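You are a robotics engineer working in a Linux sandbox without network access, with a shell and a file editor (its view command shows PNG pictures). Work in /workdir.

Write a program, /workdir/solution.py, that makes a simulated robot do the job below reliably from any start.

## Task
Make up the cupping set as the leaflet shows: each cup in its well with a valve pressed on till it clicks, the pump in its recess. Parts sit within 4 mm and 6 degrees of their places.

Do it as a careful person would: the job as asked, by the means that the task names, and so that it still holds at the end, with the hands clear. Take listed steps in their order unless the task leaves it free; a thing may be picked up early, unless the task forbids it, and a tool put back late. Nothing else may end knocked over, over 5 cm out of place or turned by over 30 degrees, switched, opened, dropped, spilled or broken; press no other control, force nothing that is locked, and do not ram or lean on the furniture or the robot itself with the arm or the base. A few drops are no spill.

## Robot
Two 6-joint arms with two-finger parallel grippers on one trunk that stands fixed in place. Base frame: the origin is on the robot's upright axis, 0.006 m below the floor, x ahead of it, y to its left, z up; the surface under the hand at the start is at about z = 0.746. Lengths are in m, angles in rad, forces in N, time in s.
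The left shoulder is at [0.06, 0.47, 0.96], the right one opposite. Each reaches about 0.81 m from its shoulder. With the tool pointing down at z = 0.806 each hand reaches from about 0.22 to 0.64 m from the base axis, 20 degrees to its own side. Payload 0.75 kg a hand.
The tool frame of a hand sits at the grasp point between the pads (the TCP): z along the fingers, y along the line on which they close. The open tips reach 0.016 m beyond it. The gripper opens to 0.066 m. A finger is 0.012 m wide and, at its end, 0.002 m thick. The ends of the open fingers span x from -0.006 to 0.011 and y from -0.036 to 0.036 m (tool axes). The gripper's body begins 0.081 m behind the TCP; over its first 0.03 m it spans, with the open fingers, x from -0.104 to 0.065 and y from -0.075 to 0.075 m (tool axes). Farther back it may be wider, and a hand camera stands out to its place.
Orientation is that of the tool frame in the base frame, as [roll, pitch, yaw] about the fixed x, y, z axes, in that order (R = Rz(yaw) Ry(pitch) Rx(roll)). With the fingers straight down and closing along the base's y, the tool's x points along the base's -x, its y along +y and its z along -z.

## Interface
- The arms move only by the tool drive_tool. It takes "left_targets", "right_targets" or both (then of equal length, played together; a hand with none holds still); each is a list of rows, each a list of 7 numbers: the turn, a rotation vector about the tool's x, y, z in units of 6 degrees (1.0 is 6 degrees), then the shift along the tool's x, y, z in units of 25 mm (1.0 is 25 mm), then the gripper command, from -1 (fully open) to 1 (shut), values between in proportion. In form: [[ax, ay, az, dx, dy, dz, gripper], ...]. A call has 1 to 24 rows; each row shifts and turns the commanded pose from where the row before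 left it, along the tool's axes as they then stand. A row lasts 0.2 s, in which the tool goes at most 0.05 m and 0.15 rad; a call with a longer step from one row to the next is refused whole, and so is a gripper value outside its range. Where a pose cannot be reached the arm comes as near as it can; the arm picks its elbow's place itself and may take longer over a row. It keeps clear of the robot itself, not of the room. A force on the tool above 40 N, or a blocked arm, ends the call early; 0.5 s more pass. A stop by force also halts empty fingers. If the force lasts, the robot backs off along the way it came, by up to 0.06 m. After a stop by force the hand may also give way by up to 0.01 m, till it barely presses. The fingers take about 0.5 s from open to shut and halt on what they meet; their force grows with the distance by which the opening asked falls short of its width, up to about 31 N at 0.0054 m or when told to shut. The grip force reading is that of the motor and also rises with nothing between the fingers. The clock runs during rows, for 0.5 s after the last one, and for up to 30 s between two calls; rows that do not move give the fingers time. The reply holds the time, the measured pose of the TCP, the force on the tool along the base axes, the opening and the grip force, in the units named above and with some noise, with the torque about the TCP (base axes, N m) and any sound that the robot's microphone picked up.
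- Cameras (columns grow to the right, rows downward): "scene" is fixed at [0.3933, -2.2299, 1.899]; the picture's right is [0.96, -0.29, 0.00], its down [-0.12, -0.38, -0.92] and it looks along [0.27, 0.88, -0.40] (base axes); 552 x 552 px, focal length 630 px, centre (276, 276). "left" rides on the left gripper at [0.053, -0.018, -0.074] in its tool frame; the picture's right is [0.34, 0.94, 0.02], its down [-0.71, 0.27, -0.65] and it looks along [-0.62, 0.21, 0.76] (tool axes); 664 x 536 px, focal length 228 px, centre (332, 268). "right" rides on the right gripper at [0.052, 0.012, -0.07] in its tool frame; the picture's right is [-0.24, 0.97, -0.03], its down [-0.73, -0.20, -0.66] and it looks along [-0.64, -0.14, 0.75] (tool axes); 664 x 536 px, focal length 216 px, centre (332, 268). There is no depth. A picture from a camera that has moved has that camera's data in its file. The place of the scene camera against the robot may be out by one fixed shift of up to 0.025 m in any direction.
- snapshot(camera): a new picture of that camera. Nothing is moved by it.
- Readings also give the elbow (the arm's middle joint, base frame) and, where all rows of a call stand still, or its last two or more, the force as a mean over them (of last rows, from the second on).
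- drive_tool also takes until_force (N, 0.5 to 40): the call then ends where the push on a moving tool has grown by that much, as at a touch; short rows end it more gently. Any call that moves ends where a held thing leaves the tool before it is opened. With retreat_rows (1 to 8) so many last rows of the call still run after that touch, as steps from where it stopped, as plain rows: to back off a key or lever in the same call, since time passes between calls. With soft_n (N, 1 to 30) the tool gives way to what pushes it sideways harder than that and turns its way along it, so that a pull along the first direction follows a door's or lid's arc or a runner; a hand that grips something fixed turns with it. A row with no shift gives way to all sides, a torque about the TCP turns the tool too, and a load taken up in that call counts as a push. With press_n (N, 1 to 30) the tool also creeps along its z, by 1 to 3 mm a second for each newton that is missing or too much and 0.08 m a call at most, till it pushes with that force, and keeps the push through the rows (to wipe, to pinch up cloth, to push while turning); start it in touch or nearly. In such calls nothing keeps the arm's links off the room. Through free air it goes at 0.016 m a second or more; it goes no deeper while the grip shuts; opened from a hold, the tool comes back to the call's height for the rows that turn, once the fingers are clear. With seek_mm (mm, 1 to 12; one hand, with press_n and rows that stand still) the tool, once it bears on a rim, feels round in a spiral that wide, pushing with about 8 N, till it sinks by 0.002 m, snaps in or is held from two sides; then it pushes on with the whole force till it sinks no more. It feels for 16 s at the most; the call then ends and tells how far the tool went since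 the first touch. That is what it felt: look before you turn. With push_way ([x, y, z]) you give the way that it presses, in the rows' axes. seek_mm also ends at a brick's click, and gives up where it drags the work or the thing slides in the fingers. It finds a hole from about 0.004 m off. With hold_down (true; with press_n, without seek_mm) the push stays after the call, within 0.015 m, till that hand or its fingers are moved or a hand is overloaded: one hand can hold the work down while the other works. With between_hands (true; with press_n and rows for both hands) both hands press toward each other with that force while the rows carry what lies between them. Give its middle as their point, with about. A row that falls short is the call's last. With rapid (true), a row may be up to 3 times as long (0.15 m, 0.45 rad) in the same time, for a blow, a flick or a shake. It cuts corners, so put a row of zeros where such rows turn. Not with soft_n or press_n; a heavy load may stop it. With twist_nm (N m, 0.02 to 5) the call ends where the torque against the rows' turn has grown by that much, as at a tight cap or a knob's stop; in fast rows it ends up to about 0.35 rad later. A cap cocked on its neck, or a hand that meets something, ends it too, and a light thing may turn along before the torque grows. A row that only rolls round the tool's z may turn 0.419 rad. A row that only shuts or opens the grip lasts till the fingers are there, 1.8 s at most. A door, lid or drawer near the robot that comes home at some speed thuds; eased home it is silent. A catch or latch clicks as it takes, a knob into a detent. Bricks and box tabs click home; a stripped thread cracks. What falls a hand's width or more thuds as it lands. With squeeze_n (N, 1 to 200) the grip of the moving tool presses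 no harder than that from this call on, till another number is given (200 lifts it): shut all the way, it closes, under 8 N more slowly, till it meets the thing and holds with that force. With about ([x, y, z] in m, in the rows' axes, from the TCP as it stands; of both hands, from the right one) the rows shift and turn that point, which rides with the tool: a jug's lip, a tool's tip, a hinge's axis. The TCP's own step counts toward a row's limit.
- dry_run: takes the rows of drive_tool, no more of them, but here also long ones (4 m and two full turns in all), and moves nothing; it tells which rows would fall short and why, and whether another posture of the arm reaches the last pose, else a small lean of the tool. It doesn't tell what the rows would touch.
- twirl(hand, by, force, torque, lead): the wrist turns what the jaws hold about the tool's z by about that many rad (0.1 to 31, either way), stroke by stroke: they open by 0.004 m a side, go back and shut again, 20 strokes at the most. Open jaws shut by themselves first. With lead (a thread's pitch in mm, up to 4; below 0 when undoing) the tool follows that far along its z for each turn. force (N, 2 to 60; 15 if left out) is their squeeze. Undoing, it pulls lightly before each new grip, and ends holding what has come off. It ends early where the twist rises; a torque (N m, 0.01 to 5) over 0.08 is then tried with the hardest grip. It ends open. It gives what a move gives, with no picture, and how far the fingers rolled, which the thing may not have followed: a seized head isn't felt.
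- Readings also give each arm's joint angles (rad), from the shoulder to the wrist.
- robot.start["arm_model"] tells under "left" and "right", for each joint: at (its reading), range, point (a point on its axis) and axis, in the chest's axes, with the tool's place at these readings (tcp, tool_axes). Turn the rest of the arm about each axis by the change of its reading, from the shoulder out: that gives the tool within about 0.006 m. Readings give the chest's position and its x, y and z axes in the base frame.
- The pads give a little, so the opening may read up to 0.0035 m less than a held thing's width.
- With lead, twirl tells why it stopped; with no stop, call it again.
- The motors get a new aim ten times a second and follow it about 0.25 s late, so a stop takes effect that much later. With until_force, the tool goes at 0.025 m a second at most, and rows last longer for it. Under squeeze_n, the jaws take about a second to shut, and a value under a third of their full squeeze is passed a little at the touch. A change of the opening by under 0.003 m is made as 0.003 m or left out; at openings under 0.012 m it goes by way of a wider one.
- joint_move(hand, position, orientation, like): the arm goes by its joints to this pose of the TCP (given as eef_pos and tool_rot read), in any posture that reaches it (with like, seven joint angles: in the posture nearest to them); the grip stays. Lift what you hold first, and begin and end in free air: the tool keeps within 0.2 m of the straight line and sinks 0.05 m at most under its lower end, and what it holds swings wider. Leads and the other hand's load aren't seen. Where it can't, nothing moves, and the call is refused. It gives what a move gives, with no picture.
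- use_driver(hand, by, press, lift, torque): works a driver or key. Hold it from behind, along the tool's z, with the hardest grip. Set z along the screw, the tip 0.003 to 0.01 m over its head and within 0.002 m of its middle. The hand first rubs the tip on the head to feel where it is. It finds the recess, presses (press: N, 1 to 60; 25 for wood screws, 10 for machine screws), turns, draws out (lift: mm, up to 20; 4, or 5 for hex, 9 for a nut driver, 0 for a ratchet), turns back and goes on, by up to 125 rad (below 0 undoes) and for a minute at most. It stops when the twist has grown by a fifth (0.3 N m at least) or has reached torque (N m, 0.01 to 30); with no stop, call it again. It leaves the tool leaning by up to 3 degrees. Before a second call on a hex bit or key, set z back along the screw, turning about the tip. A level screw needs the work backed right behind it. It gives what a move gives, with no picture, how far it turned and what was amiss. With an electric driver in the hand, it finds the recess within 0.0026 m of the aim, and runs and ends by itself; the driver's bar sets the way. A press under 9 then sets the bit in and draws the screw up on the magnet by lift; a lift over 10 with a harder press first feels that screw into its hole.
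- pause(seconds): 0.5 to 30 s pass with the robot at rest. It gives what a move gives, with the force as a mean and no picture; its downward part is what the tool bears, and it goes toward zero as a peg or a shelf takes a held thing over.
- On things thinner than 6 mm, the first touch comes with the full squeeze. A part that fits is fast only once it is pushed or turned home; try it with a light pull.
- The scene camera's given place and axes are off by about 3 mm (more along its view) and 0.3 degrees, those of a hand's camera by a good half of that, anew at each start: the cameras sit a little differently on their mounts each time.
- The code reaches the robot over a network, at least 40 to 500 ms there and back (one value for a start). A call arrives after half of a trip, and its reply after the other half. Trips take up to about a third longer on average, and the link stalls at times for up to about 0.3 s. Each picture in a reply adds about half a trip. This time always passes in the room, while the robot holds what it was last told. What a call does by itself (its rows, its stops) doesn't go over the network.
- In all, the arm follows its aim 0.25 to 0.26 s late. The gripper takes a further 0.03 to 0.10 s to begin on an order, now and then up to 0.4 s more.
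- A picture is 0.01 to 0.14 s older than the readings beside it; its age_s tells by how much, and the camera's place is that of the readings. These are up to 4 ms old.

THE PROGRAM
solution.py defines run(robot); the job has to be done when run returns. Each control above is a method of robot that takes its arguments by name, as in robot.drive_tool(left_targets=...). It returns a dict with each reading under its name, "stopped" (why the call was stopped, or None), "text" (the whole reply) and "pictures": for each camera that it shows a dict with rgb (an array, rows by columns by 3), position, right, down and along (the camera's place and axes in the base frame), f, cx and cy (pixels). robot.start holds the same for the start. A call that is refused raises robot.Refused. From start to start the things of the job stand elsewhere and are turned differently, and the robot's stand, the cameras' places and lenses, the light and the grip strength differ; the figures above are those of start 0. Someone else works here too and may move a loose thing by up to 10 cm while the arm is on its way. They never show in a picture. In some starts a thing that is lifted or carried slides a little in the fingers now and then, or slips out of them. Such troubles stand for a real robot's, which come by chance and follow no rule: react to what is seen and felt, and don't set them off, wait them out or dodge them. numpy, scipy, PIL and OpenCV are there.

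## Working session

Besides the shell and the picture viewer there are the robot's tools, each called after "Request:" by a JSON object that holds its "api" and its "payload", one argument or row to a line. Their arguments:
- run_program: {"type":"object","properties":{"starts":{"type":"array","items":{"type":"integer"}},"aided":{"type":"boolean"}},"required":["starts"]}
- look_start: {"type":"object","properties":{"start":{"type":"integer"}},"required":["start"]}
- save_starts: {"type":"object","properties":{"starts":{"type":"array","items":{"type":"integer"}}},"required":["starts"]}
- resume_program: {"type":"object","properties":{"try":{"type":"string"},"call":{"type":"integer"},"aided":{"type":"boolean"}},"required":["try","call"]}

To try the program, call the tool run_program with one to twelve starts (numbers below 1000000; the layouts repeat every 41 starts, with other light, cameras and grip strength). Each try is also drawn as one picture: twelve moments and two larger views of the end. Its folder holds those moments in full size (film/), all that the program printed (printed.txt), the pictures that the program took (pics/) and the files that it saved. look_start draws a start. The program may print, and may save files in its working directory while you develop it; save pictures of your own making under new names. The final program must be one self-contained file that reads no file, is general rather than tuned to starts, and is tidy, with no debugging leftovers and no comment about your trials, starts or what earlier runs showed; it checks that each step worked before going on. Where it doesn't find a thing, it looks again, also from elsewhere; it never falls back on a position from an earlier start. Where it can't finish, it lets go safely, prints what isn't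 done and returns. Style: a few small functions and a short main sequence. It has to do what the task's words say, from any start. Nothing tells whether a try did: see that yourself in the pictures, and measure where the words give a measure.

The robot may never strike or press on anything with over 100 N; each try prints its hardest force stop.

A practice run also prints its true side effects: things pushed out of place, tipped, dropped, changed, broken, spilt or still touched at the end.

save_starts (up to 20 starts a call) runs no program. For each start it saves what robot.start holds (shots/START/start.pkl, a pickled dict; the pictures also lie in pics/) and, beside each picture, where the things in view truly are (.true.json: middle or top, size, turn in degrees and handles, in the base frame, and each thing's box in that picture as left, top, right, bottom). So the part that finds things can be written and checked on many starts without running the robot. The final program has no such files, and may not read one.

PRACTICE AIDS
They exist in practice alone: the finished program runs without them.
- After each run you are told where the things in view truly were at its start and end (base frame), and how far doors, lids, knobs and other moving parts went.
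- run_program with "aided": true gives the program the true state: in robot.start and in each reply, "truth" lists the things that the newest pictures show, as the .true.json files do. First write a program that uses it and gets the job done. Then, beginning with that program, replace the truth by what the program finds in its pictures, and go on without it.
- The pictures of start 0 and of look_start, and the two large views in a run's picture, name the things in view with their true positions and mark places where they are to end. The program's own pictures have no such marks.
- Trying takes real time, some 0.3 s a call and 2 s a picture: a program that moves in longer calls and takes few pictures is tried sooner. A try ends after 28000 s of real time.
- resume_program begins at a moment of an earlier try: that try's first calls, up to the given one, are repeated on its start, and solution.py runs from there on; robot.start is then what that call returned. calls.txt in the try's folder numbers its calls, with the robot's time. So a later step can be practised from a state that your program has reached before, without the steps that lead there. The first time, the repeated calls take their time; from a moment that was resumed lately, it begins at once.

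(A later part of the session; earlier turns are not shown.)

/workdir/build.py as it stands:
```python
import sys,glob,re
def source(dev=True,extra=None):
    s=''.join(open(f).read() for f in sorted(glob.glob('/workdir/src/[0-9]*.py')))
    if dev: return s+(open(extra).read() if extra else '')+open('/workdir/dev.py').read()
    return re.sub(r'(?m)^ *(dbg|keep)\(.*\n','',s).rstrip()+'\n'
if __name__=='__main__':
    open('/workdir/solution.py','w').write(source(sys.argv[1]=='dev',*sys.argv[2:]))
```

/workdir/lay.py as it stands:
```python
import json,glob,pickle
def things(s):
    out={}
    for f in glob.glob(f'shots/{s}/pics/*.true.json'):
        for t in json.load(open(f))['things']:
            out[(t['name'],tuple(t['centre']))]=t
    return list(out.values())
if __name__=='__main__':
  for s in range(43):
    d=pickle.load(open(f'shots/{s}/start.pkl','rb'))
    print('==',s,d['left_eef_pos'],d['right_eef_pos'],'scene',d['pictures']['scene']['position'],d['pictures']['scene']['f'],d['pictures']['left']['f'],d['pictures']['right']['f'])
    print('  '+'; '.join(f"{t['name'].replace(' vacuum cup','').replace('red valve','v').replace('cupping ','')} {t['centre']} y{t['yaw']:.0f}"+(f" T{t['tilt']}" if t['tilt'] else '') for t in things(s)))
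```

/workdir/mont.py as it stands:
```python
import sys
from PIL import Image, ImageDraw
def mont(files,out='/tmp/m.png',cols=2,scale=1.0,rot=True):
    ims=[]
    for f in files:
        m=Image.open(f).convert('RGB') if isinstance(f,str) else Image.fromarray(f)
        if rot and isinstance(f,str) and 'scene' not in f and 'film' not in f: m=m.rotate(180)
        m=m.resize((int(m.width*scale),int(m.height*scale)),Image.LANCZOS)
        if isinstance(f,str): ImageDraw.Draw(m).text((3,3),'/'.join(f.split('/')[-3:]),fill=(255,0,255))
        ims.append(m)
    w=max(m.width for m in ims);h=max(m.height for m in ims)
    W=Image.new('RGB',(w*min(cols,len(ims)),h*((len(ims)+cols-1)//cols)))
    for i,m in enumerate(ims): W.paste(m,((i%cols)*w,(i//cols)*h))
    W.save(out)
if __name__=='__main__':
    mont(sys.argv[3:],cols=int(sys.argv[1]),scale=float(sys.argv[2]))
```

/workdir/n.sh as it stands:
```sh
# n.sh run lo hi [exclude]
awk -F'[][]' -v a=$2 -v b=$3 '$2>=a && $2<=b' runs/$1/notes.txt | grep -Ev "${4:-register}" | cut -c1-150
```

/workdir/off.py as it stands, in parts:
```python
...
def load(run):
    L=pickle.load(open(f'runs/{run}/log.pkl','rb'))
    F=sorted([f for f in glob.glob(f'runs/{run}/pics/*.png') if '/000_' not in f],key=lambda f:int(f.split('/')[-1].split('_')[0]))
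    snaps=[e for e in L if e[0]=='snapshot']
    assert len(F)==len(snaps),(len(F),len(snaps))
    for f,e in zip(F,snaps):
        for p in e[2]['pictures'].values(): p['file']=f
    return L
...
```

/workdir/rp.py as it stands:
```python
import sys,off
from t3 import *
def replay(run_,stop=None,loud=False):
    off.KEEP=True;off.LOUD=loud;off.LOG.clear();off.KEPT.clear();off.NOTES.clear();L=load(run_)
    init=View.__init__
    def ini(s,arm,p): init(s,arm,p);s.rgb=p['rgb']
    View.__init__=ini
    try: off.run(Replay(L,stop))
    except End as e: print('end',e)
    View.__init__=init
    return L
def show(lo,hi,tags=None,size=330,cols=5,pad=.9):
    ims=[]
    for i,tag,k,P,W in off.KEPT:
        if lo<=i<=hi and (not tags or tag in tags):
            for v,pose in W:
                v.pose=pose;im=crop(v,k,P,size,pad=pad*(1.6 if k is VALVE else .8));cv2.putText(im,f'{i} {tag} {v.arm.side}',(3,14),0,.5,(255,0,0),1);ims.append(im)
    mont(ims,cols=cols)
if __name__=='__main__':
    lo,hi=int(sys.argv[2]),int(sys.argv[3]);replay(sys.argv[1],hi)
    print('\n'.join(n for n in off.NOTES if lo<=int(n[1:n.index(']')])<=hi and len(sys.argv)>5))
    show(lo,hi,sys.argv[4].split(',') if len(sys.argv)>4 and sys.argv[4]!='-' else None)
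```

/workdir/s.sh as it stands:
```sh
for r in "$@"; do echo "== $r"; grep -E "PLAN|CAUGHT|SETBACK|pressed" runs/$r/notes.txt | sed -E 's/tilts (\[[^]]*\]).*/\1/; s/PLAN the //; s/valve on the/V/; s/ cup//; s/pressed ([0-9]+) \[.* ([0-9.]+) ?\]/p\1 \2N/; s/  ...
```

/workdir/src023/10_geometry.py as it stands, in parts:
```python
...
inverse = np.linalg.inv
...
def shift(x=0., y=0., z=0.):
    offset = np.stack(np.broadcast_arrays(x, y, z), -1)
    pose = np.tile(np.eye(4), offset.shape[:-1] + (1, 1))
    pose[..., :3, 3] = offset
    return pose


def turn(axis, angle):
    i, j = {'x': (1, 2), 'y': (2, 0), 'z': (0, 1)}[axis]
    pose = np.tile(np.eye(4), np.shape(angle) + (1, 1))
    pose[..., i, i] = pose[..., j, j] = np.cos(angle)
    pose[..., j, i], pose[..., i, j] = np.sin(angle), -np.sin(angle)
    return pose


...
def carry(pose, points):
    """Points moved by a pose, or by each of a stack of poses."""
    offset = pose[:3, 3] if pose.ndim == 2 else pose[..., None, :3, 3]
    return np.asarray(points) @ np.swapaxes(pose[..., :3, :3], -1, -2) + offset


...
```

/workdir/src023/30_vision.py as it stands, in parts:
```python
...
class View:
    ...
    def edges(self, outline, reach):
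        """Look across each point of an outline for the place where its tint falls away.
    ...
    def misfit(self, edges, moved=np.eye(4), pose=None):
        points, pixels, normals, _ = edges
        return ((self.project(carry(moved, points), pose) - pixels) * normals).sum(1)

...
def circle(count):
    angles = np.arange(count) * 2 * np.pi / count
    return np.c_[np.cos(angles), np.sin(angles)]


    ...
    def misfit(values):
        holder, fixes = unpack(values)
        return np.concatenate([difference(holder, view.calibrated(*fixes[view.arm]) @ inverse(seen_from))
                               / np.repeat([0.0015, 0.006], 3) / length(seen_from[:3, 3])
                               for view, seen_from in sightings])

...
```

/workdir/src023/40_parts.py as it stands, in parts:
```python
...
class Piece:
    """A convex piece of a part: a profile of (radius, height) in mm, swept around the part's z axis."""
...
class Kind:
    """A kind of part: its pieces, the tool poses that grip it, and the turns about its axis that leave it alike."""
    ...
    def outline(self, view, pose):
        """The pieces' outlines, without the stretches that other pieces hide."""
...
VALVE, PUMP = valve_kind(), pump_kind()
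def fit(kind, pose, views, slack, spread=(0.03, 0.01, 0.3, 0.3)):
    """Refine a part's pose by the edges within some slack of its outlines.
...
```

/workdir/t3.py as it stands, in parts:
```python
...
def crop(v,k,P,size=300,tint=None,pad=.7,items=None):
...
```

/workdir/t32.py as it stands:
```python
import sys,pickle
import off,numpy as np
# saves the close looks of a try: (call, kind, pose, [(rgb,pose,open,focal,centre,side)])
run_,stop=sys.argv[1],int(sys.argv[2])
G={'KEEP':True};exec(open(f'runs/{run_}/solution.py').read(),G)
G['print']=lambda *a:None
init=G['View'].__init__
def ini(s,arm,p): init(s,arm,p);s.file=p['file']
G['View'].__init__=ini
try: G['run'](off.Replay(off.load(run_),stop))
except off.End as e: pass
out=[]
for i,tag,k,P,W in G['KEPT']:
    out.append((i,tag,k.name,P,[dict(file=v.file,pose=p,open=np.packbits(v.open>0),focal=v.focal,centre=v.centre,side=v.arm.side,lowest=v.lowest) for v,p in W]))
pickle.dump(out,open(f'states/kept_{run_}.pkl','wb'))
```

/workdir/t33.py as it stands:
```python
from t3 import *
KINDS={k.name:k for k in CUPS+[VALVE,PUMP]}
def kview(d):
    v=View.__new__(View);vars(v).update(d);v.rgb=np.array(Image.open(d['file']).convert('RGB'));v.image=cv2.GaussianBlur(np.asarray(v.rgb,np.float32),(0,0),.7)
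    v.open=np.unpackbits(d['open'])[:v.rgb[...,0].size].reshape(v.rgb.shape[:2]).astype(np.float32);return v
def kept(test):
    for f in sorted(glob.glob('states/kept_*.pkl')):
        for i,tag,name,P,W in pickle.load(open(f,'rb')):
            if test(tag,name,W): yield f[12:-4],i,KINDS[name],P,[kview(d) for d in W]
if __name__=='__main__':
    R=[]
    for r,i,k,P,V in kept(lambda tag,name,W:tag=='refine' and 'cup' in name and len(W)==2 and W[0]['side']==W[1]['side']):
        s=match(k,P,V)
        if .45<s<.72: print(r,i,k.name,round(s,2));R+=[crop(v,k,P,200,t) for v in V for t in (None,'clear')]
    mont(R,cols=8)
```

Request:
{"api": "run_program", "payload": {
  "starts": [11,14,15,18,19,26,30,32],
  "aided": true
}}

```text
start 11: the program ran to its end; ended at 1208 s after 591 calls; force stops 0; side effects: none; picture: runs/023_start11/film.png
truly, at the start (base frame, m): cupping holder middle [0.461, 0.048, 0.753], turned -89.0 degrees; broad vacuum cup middle [0.464, 0.296, 0.783], turned -43.0 degrees; large vacuum cup middle [0.378, 0.356, 0.783], turned -86.0 degrees; medium vacuum cup middle [0.456, 0.391, 0.783], turned 5.0 degrees; small vacuum cup middle [0.36, 0.468, 0.783], turned -79.0 degrees; slim vacuum cup middle [0.372, 0.419, 0.783], turned -113.0 degrees; hand pump middle [0.519, -0.252, 0.766], turned -105.0 degrees; red valve middle [0.407, -0.183, 0.762], turned 95.0 degrees; red valve middle [0.468, -0.291, 0.759], turned -6.0 degrees; red valve middle [0.403, -0.389, 0.759], turned -139.0 degrees; red valve middle [0.423, -0.31, 0.759], turned -138.0 degrees; vacuum cup board middle [0.423, 0.358, 0.746], turned -86.0 degrees; valve board middle [0.463, -0.274, 0.746], turned -85.0 degrees
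truly, at the end (base frame, m): cupping holder middle [0.461, 0.048, 0.753], turned -89.0 degrees; broad vacuum cup middle [0.498, 0.164, 0.782], turned -52.0 degrees; large vacuum cup middle [0.501, 0.094, 0.782], turned -104.0 degrees; medium vacuum cup middle [0.502, 0.031, 0.782], turned -28.0 degrees; small vacuum cup middle [0.502, -0.027, 0.782], turned 24.0 degrees; slim vacuum cup middle [0.505, -0.078, 0.782], turned 179.0 degrees; hand pump middle [0.418, 0.045, 0.765], turned -88.0 degrees; red valve middle [0.502, -0.027, 0.816], turned 102.0 degrees; red valve middle [0.498, 0.164, 0.816], turned 130.0 degrees; red valve middle [0.505, -0.078, 0.816], turned -122.0 degrees; red valve middle [0.501, 0.094, 0.816], turned 124.0 degrees; red valve middle [0.502, 0.031, 0.816], turned 52.0 degrees; vacuum cup board middle [0.423, 0.358, 0.746], turned -86.0 degrees; valve board middle [0.463, -0.274, 0.746], turned -85.0 degrees
The set is made up.
cpu 147 calls 592

start 14: the program ran to its end; ended at 1569 s after 769 calls; force stops 0; side effects: none; picture: runs/023_start14/film.png
truly, at the start (base frame, m): cupping holder middle [0.455, 0.12, 0.742], turned -81.0 degrees; broad vacuum cup middle [0.413, 0.453, 0.773], turned -65.0 degrees; large vacuum cup middle [0.324, 0.426, 0.773], turned -85.0 degrees; medium vacuum cup middle [0.362, 0.51, 0.773], turned 26.0 degrees; small vacuum cup middle [0.427, 0.37, 0.773], turned 159.0 degrees; slim vacuum cup middle [0.298, 0.498, 0.773], turned 14.0 degrees; hand pump middle [0.488, -0.196, 0.755], turned 104.0 degrees; red valve middle [0.464, -0.071, 0.74], turned 19.0 degrees; red valve middle [0.357, -0.307, 0.74], turned 65.0 degrees; red valve middle [0.4, -0.24, 0.749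], turned 97.0 degrees; red valve middle [0.49, -0.401, 0.74], turned -83.0 degrees; red valve middle [0.426, -0.287, 0.749], turned -124.0 degrees; vacuum cup board middle [0.369, 0.428, 0.736], turned -85.0 degrees; valve board middle [0.453, -0.205, 0.736], turned -83.0 degrees
truly, at the end (base frame, m): cupping holder middle [0.455, 0.12, 0.742], turned -81.0 degrees; broad vacuum cup middle [0.478, 0.239, 0.772], turned -90.0 degrees; large vacuum cup middle [0.486, 0.172, 0.772], turned -110.0 degrees; medium vacuum cup middle [0.498, 0.108, 0.772], turned -28.0 degrees; small vacuum cup middle [0.507, 0.052, 0.772], turned 160.0 degrees; slim vacuum cup middle [0.515, 0.0, 0.772], turned 111.0 degrees; hand pump middle [0.412, 0.113, 0.754], turned -82.0 degrees; red valve middle [0.478, 0.239, 0.806], turned 166.0 degrees; red valve middle [0.486, 0.172, 0.806], turned -74.0 degrees; red valve middle [0.515, 0.0, 0.806], turned -129.0 degrees; red valve middle [0.507, 0.052, 0.806], turned 117.0 degrees; red valve middle [0.498, 0.108, 0.806], turned 124.0 degrees; vacuum cup board middle [0.369, 0.428, 0.736], turned -85.0 degrees; valve board middle [0.453, -0.206, 0.736], turned -84.0 degrees
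Setback: the pump is not in place.
Setback: the pump is not in place.
Setback: the pump is not in place.
Setback: the pump is not in place.
The set is made up.
cpu 158 calls 770

start 15: the program ran to its end; ended at 1536 s after 661 calls; force stops 0; side effects: none; picture: runs/023_start15/film.png
truly, at the start (base frame, m): cupping holder middle [0.413, 0.117, 0.76], turned -76.0 degrees; broad vacuum cup middle [0.393, 0.389, 0.79], turned 114.0 degrees; large vacuum cup middle [0.264, 0.389, 0.79], turned -72.0 degrees; medium vacuum cup middle [0.308, 0.489, 0.79], turned -166.0 degrees; small vacuum cup middle [0.29, 0.309, 0.79], turned -72.0 degrees; slim vacuum cup middle [0.269, 0.45, 0.79], turned 16.0 degrees; hand pump middle [0.471, -0.206, 0.773], turned 103.0 degrees; red valve middle [0.395, -0.258, 0.766], turned 16.0 degrees; red valve middle [0.408, -0.168, 0.769], turned 97.0 degrees; red valve middle [0.436, -0.261, 0.766], turned -157.0 degrees; vacuum cup board middle [0.307, 0.401, 0.753], turned -72.0 degrees; cupping set leaflet middle [0.738, 0.206, 0.882], turned -81.0 degrees; valve board middle [0.461, -0.21, 0.753], turned -83.0 degrees
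truly, at the end (base frame, m): cupping holder middle [0.413, 0.117, 0.76], turned -76.0 degrees; broad vacuum cup middle [0.426, 0.237, 0.789], turned 105.0 degrees; large vacuum cup middle [0.444, 0.169, 0.789], turned -91.0 degrees; medium vacuum cup middle [0.458, 0.108, 0.789], turned 146.0 degrees; small vacuum cup middle [0.471, 0.053, 0.789], turned -89.0 degrees; slim vacuum cup middle [0.483, 0.003, 0.789], turned 123.0 degrees; hand pump middle [0.371, 0.106, 0.772], turned -77.0 degrees; red valve middle [0.471, 0.053, 0.823], turned -116.0 degrees; red valve middle [0.483, 0.003, 0.823], turned 85.0 degrees; red valve middle [0.426, 0.237, 0.823], turned 100.0 degrees; red valve middle [0.458, 0.108, 0.823], turned 133.0 degrees; red valve middle [0.444, 0.169, 0.823], turned 129.0 degrees; vacuum cup board middle [0.307, 0.401, 0.753], turned -72.0 degrees; valve board middle [0.461, -0.212, 0.753], turned -84.0 degrees
The set is made up.
cpu 252 calls 662

start 18: the program ran to its end; ended at 1060 s after 518 calls; force stops 0; side effects: none; picture: runs/023_start18/film.png
truly, at the start (base frame, m): cupping holder middle [0.448, 0.02, 0.742], turned -86.0 degrees; broad vacuum cup middle [0.345, 0.38, 0.772], turned 176.0 degrees; large vacuum cup middle [0.424, 0.303, 0.772], turned 74.0 degrees; medium vacuum cup middle [0.399, 0.434, 0.772], turned 56.0 degrees; small vacuum cup middle [0.359, 0.256, 0.772], turned -83.0 degrees; slim vacuum cup middle [0.438, 0.385, 0.772], turned 86.0 degrees; hand pump middle [0.484, -0.299, 0.755], turned 84.0 degrees; red valve middle [0.42, -0.201, 0.751], turned 94.0 degrees; red valve middle [0.423, -0.249, 0.751], turned 94.0 degrees; red valve middle [0.386, -0.413, 0.739],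 turned -176.0 degrees; red valve middle [0.534, -0.472, 0.739], turned -85.0 degrees; red valve middle [0.432, -0.307, 0.748], turned 79.0 degrees; valve board middle [0.474, -0.294, 0.735], turned -86.0 degrees; vacuum cup board middle [0.394, 0.343, 0.735], turned -83.0 degrees
truly, at the end (base frame, m): cupping holder middle [0.451, 0.02, 0.742], turned -86.0 degrees; broad vacuum cup middle [0.482, 0.137, 0.771], turned 155.0 degrees; large vacuum cup middle [0.488, 0.068, 0.771], turned 55.0 degrees; medium vacuum cup middle [0.493, 0.005, 0.771], turned -125.0 degrees; small vacuum cup middle [0.497, -0.053, 0.771], turned 95.0 degrees; slim vacuum cup middle [0.5, -0.103, 0.771], turned 15.0 degrees; hand pump middle [0.407, 0.017, 0.754], turned -86.0 degrees; red valve middle [0.5, -0.103, 0.805], turned 99.0 degrees; red valve middle [0.497, -0.053, 0.805], turned 108.0 degrees; red valve middle [0.488, 0.068, 0.805], turned 121.0 degrees; red valve middle [0.493, 0.005, 0.805], turned -120.0 degrees; red valve middle [0.482, 0.137, 0.805], turned -167.0 degrees; vacuum cup board middle [0.394, 0.343, 0.735], turned -83.0 degrees; valve board middle [0.473, -0.294, 0.735], turned -86.0 degrees
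The set is made up.
cpu 154 calls 519

start 19: the program ran to its end; ended at 1274 s after 585 calls; force stops 0; side effects: none; picture: runs/023_start19/film.png
truly, at the start (base frame, m): cupping holder middle [0.422, 0.01, 0.753], turned -93.0 degrees; broad vacuum cup middle [0.478, 0.327, 0.783], turned 83.0 degrees; large vacuum cup middle [0.411, 0.347, 0.783], turned 178.0 degrees; medium vacuum cup middle [0.462, 0.435, 0.783], turned -88.0 degrees; small vacuum cup middle [0.492, 0.258, 0.783], turned -79.0 degrees; slim vacuum cup middle [0.381, 0.413, 0.783], turned 154.0 degrees; hand pump middle [0.401, -0.304, 0.766], turned 79.0 degrees; red valve middle [0.332, -0.213, 0.762], turned 88.0 degrees; red valve middle [0.42, -0.173, 0.75], turned 62.0 degrees; red valve middle [0.344, -0.336, 0.759], turned 6.0 degrees; red valve middle [0.388, -0.476, 0.75], turned 68.0 degrees; red valve middle [0.3, -0.365, 0.759], turned -136.0 degrees; vacuum cup board middle [0.436, 0.34, 0.746], turned -97.0 degrees; valve board middle [0.377, -0.311, 0.746], turned -92.0 degrees
truly, at the end (base frame, m): cupping holder middle [0.422, 0.01, 0.753], turned -93.0 degrees; broad vacuum cup middle [0.469, 0.122, 0.782], turned 65.0 degrees; large vacuum cup middle [0.463, 0.053, 0.782], turned 153.0 degrees; medium vacuum cup middle [0.461, -0.011, 0.782], turned -133.0 degrees; small vacuum cup middle [0.458, -0.068, 0.782], turned -5.0 degrees; slim vacuum cup middle [0.454, -0.118, 0.782], turned 45.0 degrees; hand pump middle [0.378, 0.012, 0.765], turned -93.0 degrees; red valve middle [0.461, -0.011, 0.816], turned 53.0 degrees; red valve middle [0.454, -0.118, 0.816], turned -72.0 degrees; red valve middle [0.463, 0.053, 0.816],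 turned -156.0 degrees; red valve middle [0.458, -0.068, 0.816], turned -29.0 degrees; red valve middle [0.469, 0.122, 0.816], turned 130.0 degrees; valve board middle [0.377, -0.311, 0.746], turned -92.0 degrees; vacuum cup board middle [0.436, 0.34, 0.746], turned -97.0 degrees
The set is made up.
cpu 163 calls 586

start 26: the program ran to its end; ended at 1218 s after 584 calls; force stops 0; side effects: none; picture: runs/023_start26/film.png
truly, at the start (base frame, m): cupping holder middle [0.471, -0.003, 0.748], turned -89.0 degrees; broad vacuum cup middle [0.503, 0.282, 0.778], turned 66.0 degrees; large vacuum cup middle [0.386, 0.319, 0.778], turned -81.0 degrees; medium vacuum cup middle [0.422, 0.379, 0.778], turned 33.0 degrees; small vacuum cup middle [0.4, 0.236, 0.778], turned -81.0 degrees; slim vacuum cup middle [0.361, 0.395, 0.778], turned -83.0 degrees; hand pump middle [0.504, -0.316, 0.761], turned 111.0 degrees; red valve middle [0.396, -0.317, 0.755], turned 17.0 degrees; red valve middle [0.434, -0.411, 0.755], turned -104.0 degrees; red valve middle [0.379, -0.441, 0.746], turned 146.0 degrees; red valve middle [0.385, -0.257, 0.746], turned -93.0 degrees; red valve middle [0.453, -0.348, 0.755], turned -2.0 degrees; vacuum cup board middle [0.431, 0.324, 0.742], turned -81.0 degrees; valve board middle [0.467, -0.319, 0.742], turned -94.0 degrees; cupping set leaflet middle [0.717, -0.062, 0.87], turned -77.0 degrees
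truly, at the end (base frame, m): cupping holder middle [0.471, -0.003, 0.748], turned -89.0 degrees; broad vacuum cup middle [0.51, 0.113, 0.777], turned 50.0 degrees; large vacuum cup middle [0.509, 0.044, 0.777], turned -131.0 degrees; medium vacuum cup middle [0.511, -0.019, 0.777], turned -152.0 degrees; small vacuum cup middle [0.512, -0.078, 0.777], turned -123.0 degrees; slim vacuum cup middle [0.514, -0.128, 0.777], turned -151.0 degrees; hand pump middle [0.427, -0.006, 0.76], turned -88.0 degrees; red valve middle [0.511, -0.019, 0.811], turned -119.0 degrees; red valve middle [0.512, -0.078, 0.811], turned -155.0 degrees; red valve middle [0.51, 0.113, 0.811], turned 149.0 degrees; red valve middle [0.514, -0.128, 0.811], turned 165.0 degrees; red valve middle [0.509, 0.044, 0.811], turned -155.0 degrees; vacuum cup board middle [0.431, 0.324, 0.742], turned -81.0 degrees; valve board middle [0.467, -0.319, 0.742], turned -94.0 degrees
The set is made up.
cpu 153 calls 585

start 30: the program ran to its end; ended at 1456 s after 657 calls; force stops 0; side effects: none; picture: runs/023_start30/film.png
truly, at the start (base frame, m): cupping holder middle [0.543, 0.112, 0.742], turned -80.0 degrees; broad vacuum cup middle [0.507, 0.412, 0.772], turned -26.0 degrees; large vacuum cup middle [0.436, 0.425, 0.772], turned 138.0 degrees; medium vacuum cup middle [0.476, 0.509, 0.772], turned -90.0 degrees; small vacuum cup middle [0.516, 0.316, 0.772], turned 49.0 degrees; slim vacuum cup middle [0.398, 0.494, 0.772], turned 115.0 degrees; hand pump middle [0.61, -0.168, 0.755], turned 107.0 degrees; red valve middle [0.503, -0.126, 0.751], turned 99.0 degrees; red valve middle [0.51, -0.173, 0.751], turned 99.0 degrees; red valve middle [0.518,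 -0.236, 0.748], turned 64.0 degrees; red valve middle [0.572, -0.281, 0.748], turned -12.0 degrees; red valve middle [0.578, -0.333, 0.748], turned -87.0 degrees; valve board middle [0.565, -0.213, 0.735], turned -81.0 degrees; vacuum cup board middle [0.462, 0.408, 0.735], turned -81.0 degrees
truly, at the end (base frame, m): cupping holder middle [0.542, 0.113, 0.742], turned -80.0 degrees; broad vacuum cup middle [0.562, 0.233, 0.771], turned -34.0 degrees; large vacuum cup middle [0.575, 0.163, 0.771], turned 135.0 degrees; medium vacuum cup middle [0.585, 0.102, 0.771], turned 8.0 degrees; small vacuum cup middle [0.593, 0.046, 0.771], turned 158.0 degrees; slim vacuum cup middle [0.603, -0.005, 0.771], turned -163.0 degrees; hand pump middle [0.499, 0.103, 0.754], turned -81.0 degrees; red valve middle [0.593, 0.046, 0.805], turned 124.0 degrees; red valve middle [0.603, -0.005, 0.805], turned 16.0 degrees; red valve middle [0.562, 0.233, 0.805], turned -162.0 degrees; red valve middle [0.575, 0.163, 0.805], turned 162.0 degrees; red valve middle [0.585, 0.102, 0.805], turned 136.0 degrees; vacuum cup board middle [0.462, 0.408, 0.735], turned -81.0 degrees
Setback: the broad cup slipped out of the fingers.
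The set is made up.
cpu 162 calls 658

start 32: the program ran to its end; ended at 1550 s after 699 calls; force stops 0; side effects: none; picture: runs/023_start32/film.png
truly, at the start (base frame, m): cupping holder middle [0.522, 0.036, 0.751], turned -90.0 degrees; broad vacuum cup middle [0.558, 0.306, 0.781], turned -164.0 degrees; large vacuum cup middle [0.467, 0.371, 0.781], turned -97.0 degrees; medium vacuum cup middle [0.526, 0.378, 0.781], turned -19.0 degrees; small vacuum cup middle [0.457, 0.288, 0.781], turned -97.0 degrees; slim vacuum cup middle [0.452, 0.437, 0.781], turned 17.0 degrees; hand pump middle [0.551, -0.31, 0.764], turned 98.0 degrees; red valve middle [0.479, -0.183, 0.76], turned 85.0 degrees; red valve middle [0.448, -0.317, 0.757], turned 7.0 degrees; red valve middle [0.46, -0.38, 0.757], turned -74.0 degrees; red valve middle [0.497, -0.322, 0.757], turned -157.0 degrees; red valve middle [0.496, -0.395, 0.757], turned -93.0 degrees; valve board middle [0.517, -0.283, 0.744], turned -95.0 degrees
truly, at the end (base frame, m): cupping holder middle [0.522, 0.036, 0.751], turned -90.0 degrees; broad vacuum cup middle [0.562, 0.15, 0.78], turned -179.0 degrees; large vacuum cup middle [0.561, 0.082, 0.78], turned 13.0 degrees; medium vacuum cup middle [0.561, 0.017, 0.78], turned 93.0 degrees; small vacuum cup middle [0.561, -0.041, 0.78], turned -144.0 degrees; slim vacuum cup middle [0.562, -0.09, 0.78], turned -57.0 degrees; hand pump middle [0.477, 0.034, 0.763], turned -90.0 degrees; red valve middle [0.561, 0.017, 0.814], turned -155.0 degrees; red valve middle [0.562, 0.15, 0.814], turned 156.0 degrees; red valve middle [0.561, -0.041, 0.814], turned -151.0 degrees; red valve middle [0.561, 0.082, 0.814], turned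 136.0 degrees; red valve middle [0.562, -0.09, 0.814], turned -153.0 degrees; vacuum cup board middle [0.511, 0.364, 0.744], turned -97.0 degrees; valve board middle [0.518, -0.283, 0.744], turned -95.0 degrees
Setback: the medium cup does not show in the fingers.
Setback: the broad cup is not where it was expected.
Setback: the valve slipped out of the fingers.
The set is made up.
cpu 168 calls 700
```

```bash
cd /workdir; bash s.sh 023_start{11,14,15,18,19,26,30,32}
```

```text
== 023_start11
[46] small 0.37 left [28, 28];[86] medium 0.01 left [14, 14];[125] slim 0.5 left relay [0, 0];[150] slim 0.0 right [21, 21];[185] large 0.04 left [7, 7];[218] broad 0.01 left [14, 14];[249] V small 0.18 right [14, 14];[279] p7 22.5N True;[293] V medium 0.77 right [-20, 70];[326] p5 15.7N True;[339] V slim 1.24 right relay [1, 1];[358] V slim 0.26 right [-27, 63];[389] p6 17.8N True;[402] V large 1.07 right relay [-1, -1];[422] V large 0.54 left [-20, 70];[445] CAUGHT;[459] p5 14.1N True;[472] V broad 1.09 right relay [1, 1];[492] V broad 0.54 left [-20, 70];[523] p7 18.8N True;[536] pump 1.01 right relay [-3, -1];[559] pump 0.29 left [1, 1];

== 023_start14
[58] slim 0.44 left [21, 21];[100] small 0.15 left [14, 14];[137] medium 0.04 left [7, 7];[176] large 0.13 left [0, 0];[195] CAUGHT;[220] broad 0.04 left [7, 7];[252] V slim 0.89 right [-20, 70];[281] p6 16.9N True;[295] V small 1.06 right [48, -42];[323] p4 12.4N True;[338] V medium 0.93 right relay [6, 6];[360] V medium 0.42 left [-27, 63];[383] CAUGHT;[397] p5 14.8N True;[410] V large 0.97 right relay [6, 6];[431] V large 0.38 left [-20, 70];[464] p7 18.8N True;[476] pump 0.94 right relay [-1, -1];[498] V broad 4.52 right relay [25, 15];[519] V broad 0.57 left [-34, 56];[541] CAUGHT;[549] CAUGHT;[555] CAUGHT;[561] CAUGHT;[578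] p4 10.1N True;[592] pump 0.29 left [1, 1];[617] SETBACK the pump is not in place;[628] pump 0.07 left [6, 1];[652] SETBACK the pump is not in place;[663] pump 0.04 left [-1, -6];[687] SETBACK the pump is not in place;[698] pump 0.04 left [6, 1];[724] SETBACK the pump is not in place;[735] pump 0.19 left [-15, -20];

== 023_start15
[115] slim 0.37 left [21, 21];[159] small 0.12 left [7, 7];[194] medium 0.14 left [-7, -7];[229] large 0.21 left [-14, -14];[269] broad 0.03 left [14, 14];[300] V slim 0.23 right [21, 21];[321] CAUGHT;[330] CAUGHT;[343] p2 10.4N True;[356] V small 0.91 right [-20, 70];[383] p4 13.6N True;[396] V medium 1.0 right relay [6, 6];[417] V medium 0.47 left [-27, 63];[450] p4 10.2N True;[464] V large 0.87 right relay [6, 6];[488] V large 0.24 left [-34, 56];[511] CAUGHT;[526] p6 16.4N True;[539] V broad 1.02 right relay [6, 6];[561] V broad 0.34 left [-34, 56];[591] p6 17.6N True;[604] pump 0.94 right relay [-1, -1];[627] pump 0.28 left [1, 1];

== 023_start18
[52] medium 0.35 left [21, 21];[91] small 1.13 left [35, 35];[126] large 0.01 left [14, 14];[160] slim 0.62 left relay [-35, -35];[181] slim 0.0 right [21, 21];[217] broad 0.04 left [7, 7];[246] V medium 0.39 right [-20, 70];[279] p5 15.2N True;[292] V small 0.07 right [14, 14];[323] p8 18.1N True;[337] V large 1.7 right [-20, 70];[367] p4 12.3N True;[381] V slim 0.05 right [7, 7];[410] p6 15.7N True;[424] V broad 1.71 right relay [1, 1];[442] V broad 0.63 left [-27, 63];[472] p7 20.3N True;[485] pump 0.77 right [-7, -6];

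== 023_start19
[57] medium 0.16 left [14, 14];[91] large 0.01 left [14, 14];[125] small 0.99 left [35, 35];[170] broad 0.01 left [14, 14];[199] slim 0.74 left relay [7, 7];[222] slim 0.05 right [7, 7];[255] V medium 0.23 right [14, 14];[286] p6 21.1N True;[300] V large 1.05 right [-27, 63];[332] p4 13.6N True;[346] V small 1.14 right relay [-8, -8];[369] V small 0.34 right [-34, 56];[398] p6 14.3N True;[409] V broad 1.3 right relay [-1, -1];[430] V broad 0.28 left [-27, 63];[460] p7 19.4N True;[474] V slim 2.28 right relay [1, 1];[492] V slim 0.25 right [-34, 56];[523] p6 14.8N True;[535] pump 0.46 right [-1, -1];

== 023_start26
[52] medium 0.36 left [28, 28];[88] large 0.16 left [14, 14];[124] small 0.5 left relay [-21, -21];[144] small 0.0 right [21, 21];[177] broad 0.0 left [21, 21];[212] slim 0.5 left relay [-21, -21];[233] slim 0.0 right [21, 21];[255] CAUGHT;[277] V medium 1.3 right [-20, 70];[305] p4 14.4N True;[318] V large 0.79 right [-20, 70];[353] p5 13.1N True;[367] V small 1.06 right [-20, 70];[394] CAUGHT;[406] p4 12.9N True;[419] V broad 3.28 right relay [0, 0];[439] V broad 0.6 left [-27, 63];[468] p3 9.8N True;[481] V slim 3.42 right relay [10, 0];[500] V slim 0.28 right [-27, 63];[528] p5 13.2N True;[540] pump 0.64 right [5, 6];[562] CAUGHT;

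== 023_start30
[60] slim 1.34 left [49, 49];[100] small 0.43 left [35, 35];[141] medium 0.33 left [21, 21];[168] CAUGHT;[186] large 0.09 left [14, 14];[221] broad 0.01 left [14, 14];[230] SETBACK the broad slipped out of the fingers;[246] broad 0.0 left [21, 21];[275] V slim 0.78 right [42, 42];[310] p7 21.3N True;[323] V small 0.52 right relay [0, 0];[342] V small 0.02 left [35, 35];[365] CAUGHT;[382] p6 16.7N True;[395] V medium 1.36 right relay [-1, -1];[416] V medium 0.66 left [-20, 70];[441] p4 11.6N True;[454] V large 1.19 right relay [1, 1];[475] V large 0.64 left [-27, 63];[500] CAUGHT;[505] CAUGHT;[511] CAUGHT;[517] CAUGHT;[530] p5 13.2N True;[543] V broad 1.17 right relay [1, 1];[563] V broad 0.67 left [-27, 63];[591] p6 14.6N True;[603] pump 1.74 right relay [17, 20];[624] pump 0.5 left [-2, -1];

== 023_start32
[53] medium 0.4 left [35, 35];[75] CAUGHT;[78] SETBACK the medium does not show in the fingers;[97] medium 0.4 left [35, 35];[133] small 0.7 left relay [-7, -7];[157] small 0.0 right [28, 28];[191] large 0.33 left [21, 21];[226] slim 0.62 left relay [7, 7];[246] slim 0.0 right [21, 21];[268] CAUGHT;[285] SETBACK the broad is not where it was expected;[299] broad 0.04 left [7, 7];[329] V medium 0.69 right [35, 35];[351] CAUGHT;[369] p6 18.6N True;[382] V small 0.59 right [-20, 70];[393] SETBACK the valve slipped out of the fingers;[409] V small 0.67 right [-20, 70];[437] p5 12.N True;[450] V large 0.98 right relay [55, -35];[474] V large 0.0 left [28, 28];[508] p9 27.7N True;[520] V slim 0.73 right [-20, 70];[550] p7 19.3N True;[562] V broad 1.2 right relay [-6, -6];[580] V broad 0.61 left [-27, 63];[611] p5 14.N True;[624] pump 1.86 right relay [9, 8];[647] pump 1.16 left [-8, -8];[669] CAUGHT;[680] CAUGHT;
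```

```bash
cd /workdir && grep -n "PLAN the pump" runs/023_start14/notes.txt | head -3; bash n.sh 023_start14 590 770 "register|route|valve" | head -70
```

```text
349:[476] PLAN the pump 0.94 right relay 0.03 tilts [-1, -1] [ 491.5 -189.8 769. ] [304. 45.9 759.8]
440:[592] PLAN the pump 0.29 left final 0.03 tilts [1, 1] [301.7 38. 759.8] [414.1 107.3 772.9]
467:[628] PLAN the pump 0.07 left final 0.03 tilts [6, 1] [414.9 105.5 774.3] [414.1 107.3 772.9]
[592] refine pump 0.85 0.81 [-4.5 -0.1 -1.2] [0.02, -1.0, 0.0] | true [1, 4, 2] T0
[592] CONFIRM the pump [142.3 8.5]
[592] PLAN the pump 0.29 left final 0.03 tilts [1, 1] [301.7 38. 759.8] [414.1 107.3 772.9]
[594] refine pump 0.84 0.83 [ 0.3 -0.1 0.2] [0.02, -1.0, 0.0] | true [2, 4, 2] T0
[597] at pick [-0.8 0.1 -2. ] [ 1. -2.1 -1. ]
[598] shut 0.029 0.03 22.6
[605] held [(0.84), (0.71)] 0.78 0.8 [-0.6 0.6 3.3] [0.4 0.1 0.1] | true [0, 6, 3] T0
[608] held [(0.86), (0.69)] 0.78 0.8 [-0.3 0.1 -0.3] [0.3 0.1 0.2] | true [0, 7, 4] T0
[610] above [-0.6 -0.7 8.5] [-0.8, 0.76, 1.37, -0.01, 0.99, 0.63]
[611] sinks 5.0 1.8
[612] sinks 2.6 2.0
[612] lowered True [ 1.3 -1.1 2.6] [0.2 0.1 2. ]
[617] refine pump 0.61 0.34 [ 0.7 -0.3 6.6] [0.16, -0.99, -0.05] | true [1, 7, -1] T5
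[617] CONFIRM the pump [1.4 6.6]
[617] SETBACK the pump is not in place
[628] refine pump 0.78 0.78 [-0.1 -2.9 -8.9] [0.16, -0.98, 0.09] | true [0, 5, 3] T5
[628] CONFIRM the pump [ 3.2 13.6]
[628] PLAN the pump 0.07 left final 0.03 tilts [6, 1] [414.9 105.5 774.3] [414.1 107.3 772.9]
[630] refine pump 0.8 0.81 [0.3 0. 0.2] [0.16, -0.98, 0.08] | true [1, 4, 3] T5
[633] at pick [-0.6 0.8 0.1] [ 0.9 -0.1 1.8]
[634] shut 0.029 0.03 23.0
[640] held [(0.84), (0.76)] 0.81 0.82 [-0.7 -0.6 1.2] [0.2 0. 0.6] | true [0, 7, 4] T1
[643] held [(0.86), (0.7)] 0.79 0.79 [0.3 0.1 0.3] [ 1.5 0.4 -3.6] | true [1, 6, 4] T1
[645] above [ 0.5 -0.1 10.5] [-0.79, 0.75, 1.37, -0.01, 1.0, 0.63]
[646] sinks 3.6 1.3
[647] sinks 2.3 3.9
[647] lowered True [-0.3 0.2 2.3] [-2.7 3.1 3.9]
[652] refine pump 0.8 0.75 [-0.1 -0.2 -1.3] [0.16, -0.98, 0.07] | true [1, 6, 3] T5
[652] CONFIRM the pump [ 0.8 12.7]
[652] SETBACK the pump is not in place
[663] refine pump 0.74 0.72 [-0.2 -1.2 -1.6] [0.16, -0.98, 0.09] | true [1, 5, 3] T5
[663] CONFIRM the pump [ 1.4 13.9]
[663] PLAN the pump 0.04 left final 0.03 tilts [-1, -6] [414.2 106.1 773.9] [414.3 106.1 772.4]
[665] refine pump 0.77 0.81 [0.3 0.1 0.6] [0.16, -0.98, 0.08] | true [1, 5, 3] T5
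[667] at pick [-0.8 0.4 -1.7] [ 0.2 -1.5 0.8]
[668] shut 0.029 0.03 23.0
[674] held [(0.85), (0.75)] 0.8 0.79 [-0.2 -1.4 2.4] [ 0.2 0. -0.2] | true [1, 6, 3] T1
[677] held [(0.83), (0.7)] 0.77 0.77 [-0.1 0.2 -0.4] [ 0.1 0. -0.1] | true [1, 5, 3] T0
[680] above [ 0. -0.5 10.4] [-0.82, 0.82, 1.24, 0.06, 1.16, 0.57]
[681] sinks 4.7 1.9
[682] sinks 1.6 1.2
[682] lowered True [-0.6 -1.2 1.6] [ 2. -1.2 1.2]
[687] refine pump 0.76 0.71 [-0.4 -2.1 -1.1] [0.17, -0.98, 0.07] | true [1, 6, 3] T5
[687] CONFIRM the pump [ 2.1 11.9]
[687] SETBACK the pump is not in place
[698] refine pump 0.75 0.74 [-0.2 -0.3 -1.7] [0.16, -0.98, 0.09] | true [1, 5, 3] T5
[698] CONFIRM the pump [ 2.4 13.6]
[698] PLAN the pump 0.04 left final 0.03 tilts [6, 1] [414. 106.4 774.1] [414.1 107.3 772.9]
[700] refine pump 0.78 0.84 [-0. 0.5 -0.2] [0.16, -0.98, 0.09] | true [1, 6, 3] T5
[705] at pick [ 0.4 0.2 -1.4] [-1.7 1.1 -1. ]
[706] shut 0.029 0.03 22.8
[712] held [(0.88), (0.76)] 0.82 0.83 [-0.6 0.8 0.5] [-0. 0. -0.3] | true [0, 5, 3] T1
[715] held [(0.83), (0.72)] 0.78 0.79 [0.3 0. 0.5] [ 1.3 0.4 -4.4] | true [1, 6, 3] T1
[717] above [ 0.3 -1. 9.5] [-0.79, 0.75, 1.37, -0.02, 1.0, 0.63]
[718] sinks 4.5 2.9
[719] sinks 2.3 1.5
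[719] lowered True [ 1.3 -1.2 2.3] [-3.4 2.4 1.5]
[724] refine pump 0.75 0.7 [ 0.8 -1.4 -0.7] [0.16, -0.99, 0.06] | true [1, 6, 3] T5
[724] CONFIRM the pump [ 1.6 11.1]
[724] SETBACK the pump is not in place
[735] refine pump 0.8 0.76 [ 0.2 -1.6 -2. ] [0.16, -0.98, 0.09] | true [1, 5, 3] T5
[735] CONFIRM the pump [ 3.1 13.8]
[735] PLAN the pump 0.19 left final 0.03 tilts [-15, -20] [415.7 102.1 772.7] [414.6 103.8 770.9]
[737] refine pump 0.8 0.79 [ 0.2 -0. 0.1] [0.16, -0.98, 0.09] | true [1, 5, 3] T5
[740] at pick [ 0.8 -0.4 -0.5] [ 1. -1.3 0.7]
[741] shut 0.029 0.03 23.3
[747] held [(0.8), (0.77)] 0.79 0.8 [ 0. -0.3 0.6] [-0.2 -0. -0.5] | true [1, 5, 3] T0
[751] held [(0.77), (0.68)] 0.73 0.75 [ 0. -0.2 0. ] [-0.2 -0. -0.5] | true [1, 6, 2] T1
[753] above [0.4 1. 9.4] [-0.87, 1.0, 0.92, 0.18, 1.52, 0.51]
[754] sinks 3.0 0.3
```

```bash
cd /workdir && cat > t41.py <<'E'
from off import *
import sys
for r in sys.argv[1:]:
    L=pickle.load(open(f'runs/{r}/log.pkl','rb'));H=None;last=None;out=[]
    for i,(n,k,e) in enumerate(L):
        if not isinstance(e,dict) or n!='snapshot': continue
        for t in e.get('truth') or []:
            if 'holder' in t['name']: H=t
        for t in e.get('truth') or []:
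            if 'pump' in t['name'] and H:
                c=carry(inverse(shift(*H['centre'])@turn('z',np.radians(H['yaw']))),t['centre'])*1000
                s=f"{c} y{t['yaw']-H['yaw']:.0f} T{t['tilt']}"
                if abs(c[0])<20 and abs(c[1]+44)<20 and s!=last: out.append(f'{i}{s}');last=s
    print(r,' | '.join(out))
E
python3 t41.py 023_start{11,14,15,18,19,26,30,32} 019_start35; python3 rp.py 023_start14 643 652 held,refine
```

```text
023_start11 569[  2.3 -42.   47. ] y1 T1 | 574[ -0.8 -44.   27. ] y0 T1 | 583[  2.2 -43.   12. ] y1 T0
023_start14 603[  2.2 -43.9  47. ] y0 T0 | 607[  3.3 -43.   31. ] y0 T0 | 616[  3.3 -43.   18. ] y0 T5 | 638[  2.2 -43.9  45. ] y0 T1 | 642[  1.2 -43.7  29. ] y0 T1 | 651[  2.2 -43.9  18. ] y0 T5 | 672[  3.2 -44.   48. ] y0 T1 | 676[  1.2 -43.7  30. ] y0 T0 | 686[  3.2 -44.   18. ] y0 T5 | 710[ -1.  -44.4  43. ] y0 T1 | 714[  1.2 -43.7  29. ] y0 T1 | 723[  3.3 -43.   18. ] y0 T5 | 745[ -1.1 -45.4  43. ] y0 T0 | 750[  2.3 -42.9  31. ] y0 T1 | 759[  0.2 -43.6  12. ] y-1 T0
023_start15 638[  3.7 -43.2  52. ] y-1 T1 | 643[  1.7 -42.7  30. ] y-1 T1 | 651[  0.5 -43.4  12. ] y-1 T0
023_start18 496[  3.8 -45.4  45. ] y0 T1 | 500[ -0.1 -44.1  31. ] y0 T1 | 509[ -0.1 -44.1  12. ] y0 T0
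023_start19 549[  2.4 -44.9  43. ] y0 T1 | 554[  0.4 -45.   28. ] y-1 T1 | 565[  0.3 -44.   12. ] y0 T0
023_start26 553[  3.2 -46.1  44. ] y0 T2 | 558[  3.2 -44.1  27. ] y0 T2 | 564[ -0.7 -42.   23. ] y0 T2 | 575[  2.2 -44.   12. ] y1 T0
023_start30 636[  2.6 -43.1  46. ] y0 T4 | 641[  1.6 -42.9  28. ] y0 T4 | 649[  2.4 -44.1  12. ] y-1 T0
023_start32 660[ -1. -45.  40.] y0 T1 | 665[ -0. -43.  29.] y0 T1 | 671[  2. -40.  31.] y0 T2 | 675[ -0. -45.  28.] y0 T1 | 682[  2. -42.  28.] y0 T4 | 691[  2. -45.  12.] y0 T0
019_start35 643[  1.1 -44.9  46. ] y1 T9 | 648[  3.1 -44.4  30. ] y0 T9 | 657[  1.9 -43.7  15. ] y1 T15 | 677[  3.8 -43.2  44. ] y0 T15 | 682[  2.1 -44.7  27. ] y1 T14 | 691[  2.1 -44.7  15. ] y1 T15 | 713[  1.1 -43.7  46. ] y-1 T15 | 718[  4.5 -45.1  25. ] y0 T14 | 725[ -2.2 -42.4  30. ] y0 T13 | 734[  1.1 -43.7  12. ] y-1 T0
Setback: the pump is not in place.
Setback: the pump is not in place.
cpu 143 calls 653
end 653
```

View /tmp/m.png

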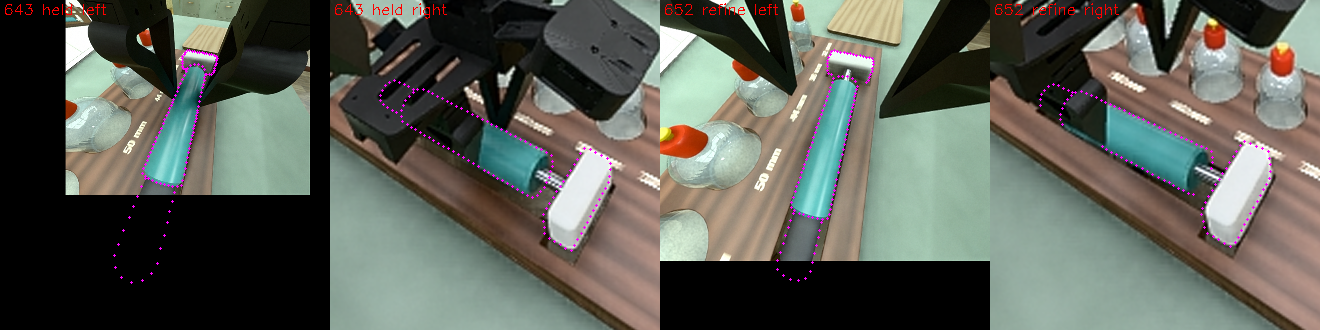

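```bash
cd /workdir && (for r in 023_start{11,14,15,18}; do python3 t32.py $r 2000; done) & (cd /workdir; for r in 023_start{19,26,30,32}; do python3 t32.py $r 2000; done) ; wait
```

```text
Still running in the background as job /tmp/bash_jobs.1000/f32637cb6679 (pid 30131).
```

```bash
cd /workdir && cat > t42.py <<'E'
from t33 import *
class K: skin=PUMP.skin[PUMP.skin[:,2]>.14]
R=[]
for r,i,k,P,V in kept(lambda tag,name,W:name=='pump' and tag=='held'):
    if r.startswith('023') and (r[-2:]!='14' or i<650) and len(R)<32:
        for v in V:
            im=crop(v,K,P,200,items=[(k,P)]);cv2.putText(im,f'{r[-2:]} {i}',(3,14),0,.5,(255,0,0),1);R.append(im)
mont(R,cols=8)
E
python3 t42.py
```

```text
(no output)
```

View /tmp/m.png

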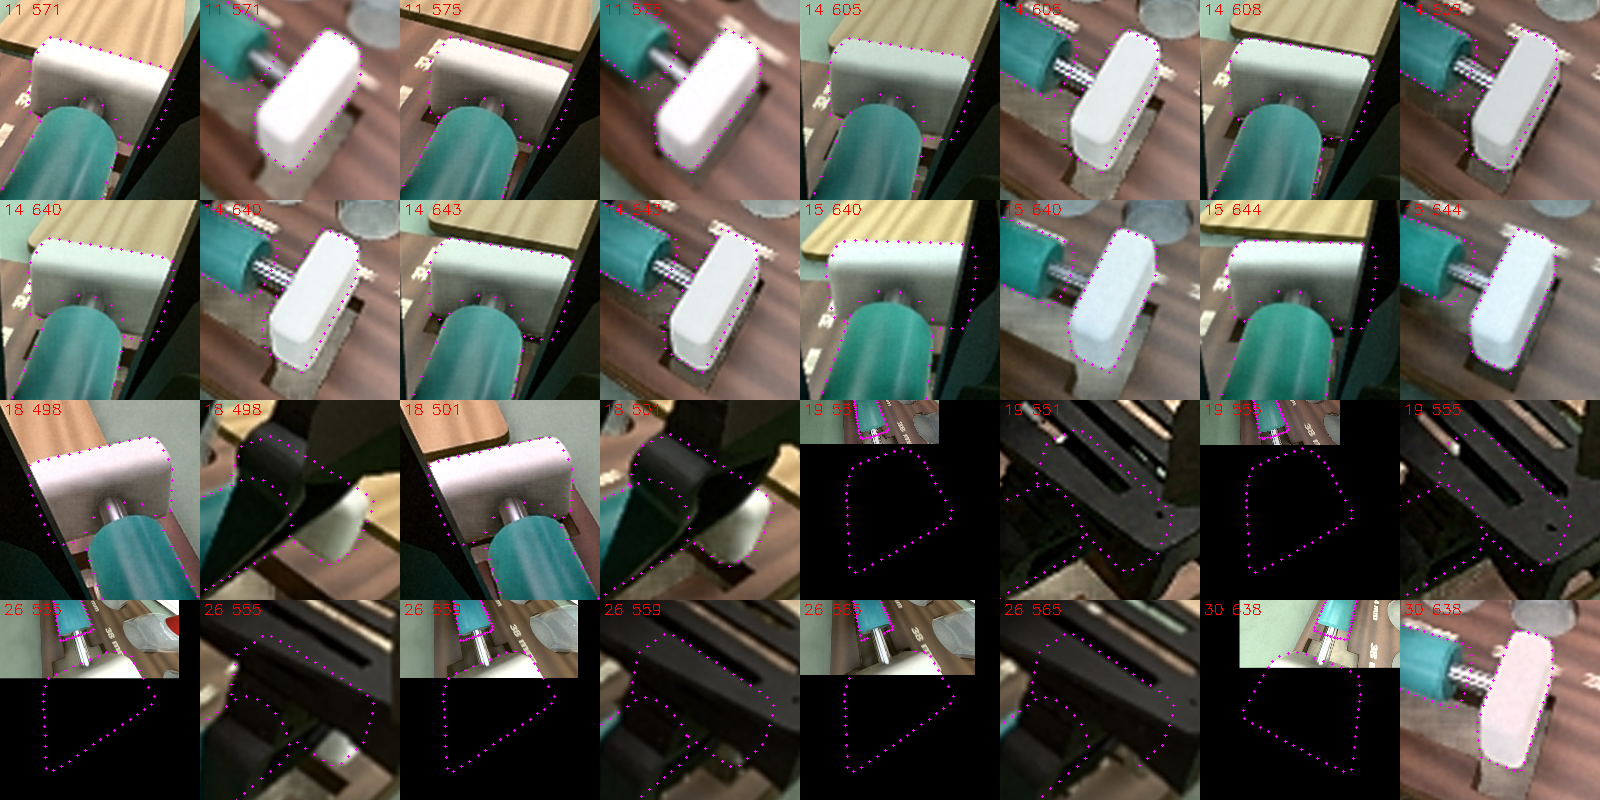

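```bash
cd /workdir && cat > t43.py <<'E'
from t33 import *
print({tuple(t['size']) for s in range(41) for t in lay.things(s) if 'pump' in t['name']})
def kind(d):
    n0,b0,b1,h0,h1,hw,ht,br,nr=d
    bar=np.sign(circle(32))*abs(circle(32))**.2*[ht/hw,1]
    k=Kind.__new__(Kind);vars(k).update(vars(PUMP))
    k.pieces=[Piece('teal',[(br,z) for z in np.linspace(b0,b1,7)],70),Piece('dark',[(nr,n0),(nr,b0)],24),Piece('white',[(hw,h0),(hw,h1)],40,bar)];return k
D=[(r,i,P,V) for r,i,k,P,V in kept(lambda tag,name,W:name=='pump' and tag=='refine' and len(W)==3)]
print(len(D))
d=np.array([1,30,146,169.3,186.8,27.8,13.6,14.8,11.])
def score(k,P,V):
    s=0
    for v in V:
        e=v.edges(k.outline(v,P),4);s+=np.exp(-.5*(v.misfit(e)/1.)**2).sum()/max(e[3],30)
    return s/len(V)
print('old',np.mean([score(PUMP,P,V) for r,i,P,V in D]))
for step in (3,2,1,1,.5,.5):
    k=kind(d);D=[(r,i,max((fit(k,P@shift(z=s),V,.003) for s in(-.002,0,.002)),key=lambda Q:score(k,Q,V)),V) for r,i,P,V in D]
    for j in range(9):
        c=[d+np.eye(9)[j]*step*m*(1 if j<5 else .4) for m in(-1,0,1)];sc=[np.mean([score(kk,P,V) for r,i,P,V in D]) for kk in map(kind,c)];d=c[np.argmax(sc)]
    print(d,round(max(sc),3))
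k=kind(d);mont([crop(v,k,P,400,pad=.55) for r,i,P,V in D[::4][:6] for v in V[:2]],cols=4)
E
python3 t43.py
```

```text
{(0.187, 0.056, 0.03)}
17
old 0.7478454459333572
[  1.   30.  146.  169.3 186.8  27.8  13.6  14.8  11. ] 0.789
[  3.   30.  146.  169.3 186.8  27.8  13.6  14.8  11. ] 0.791
[  2.   30.  146.  169.3 186.8  27.8  13.6  14.8  11. ] 0.795
[  2.   30.  146.  169.3 186.8  27.8  13.6  14.8  11. ] 0.797
[  2.   30.  145.5 169.3 186.8  27.8  13.6  14.8  11. ] 0.796
[  2.   29.5 145.5 169.3 186.8  27.8  13.6  14.8  11. ] 0.8
```

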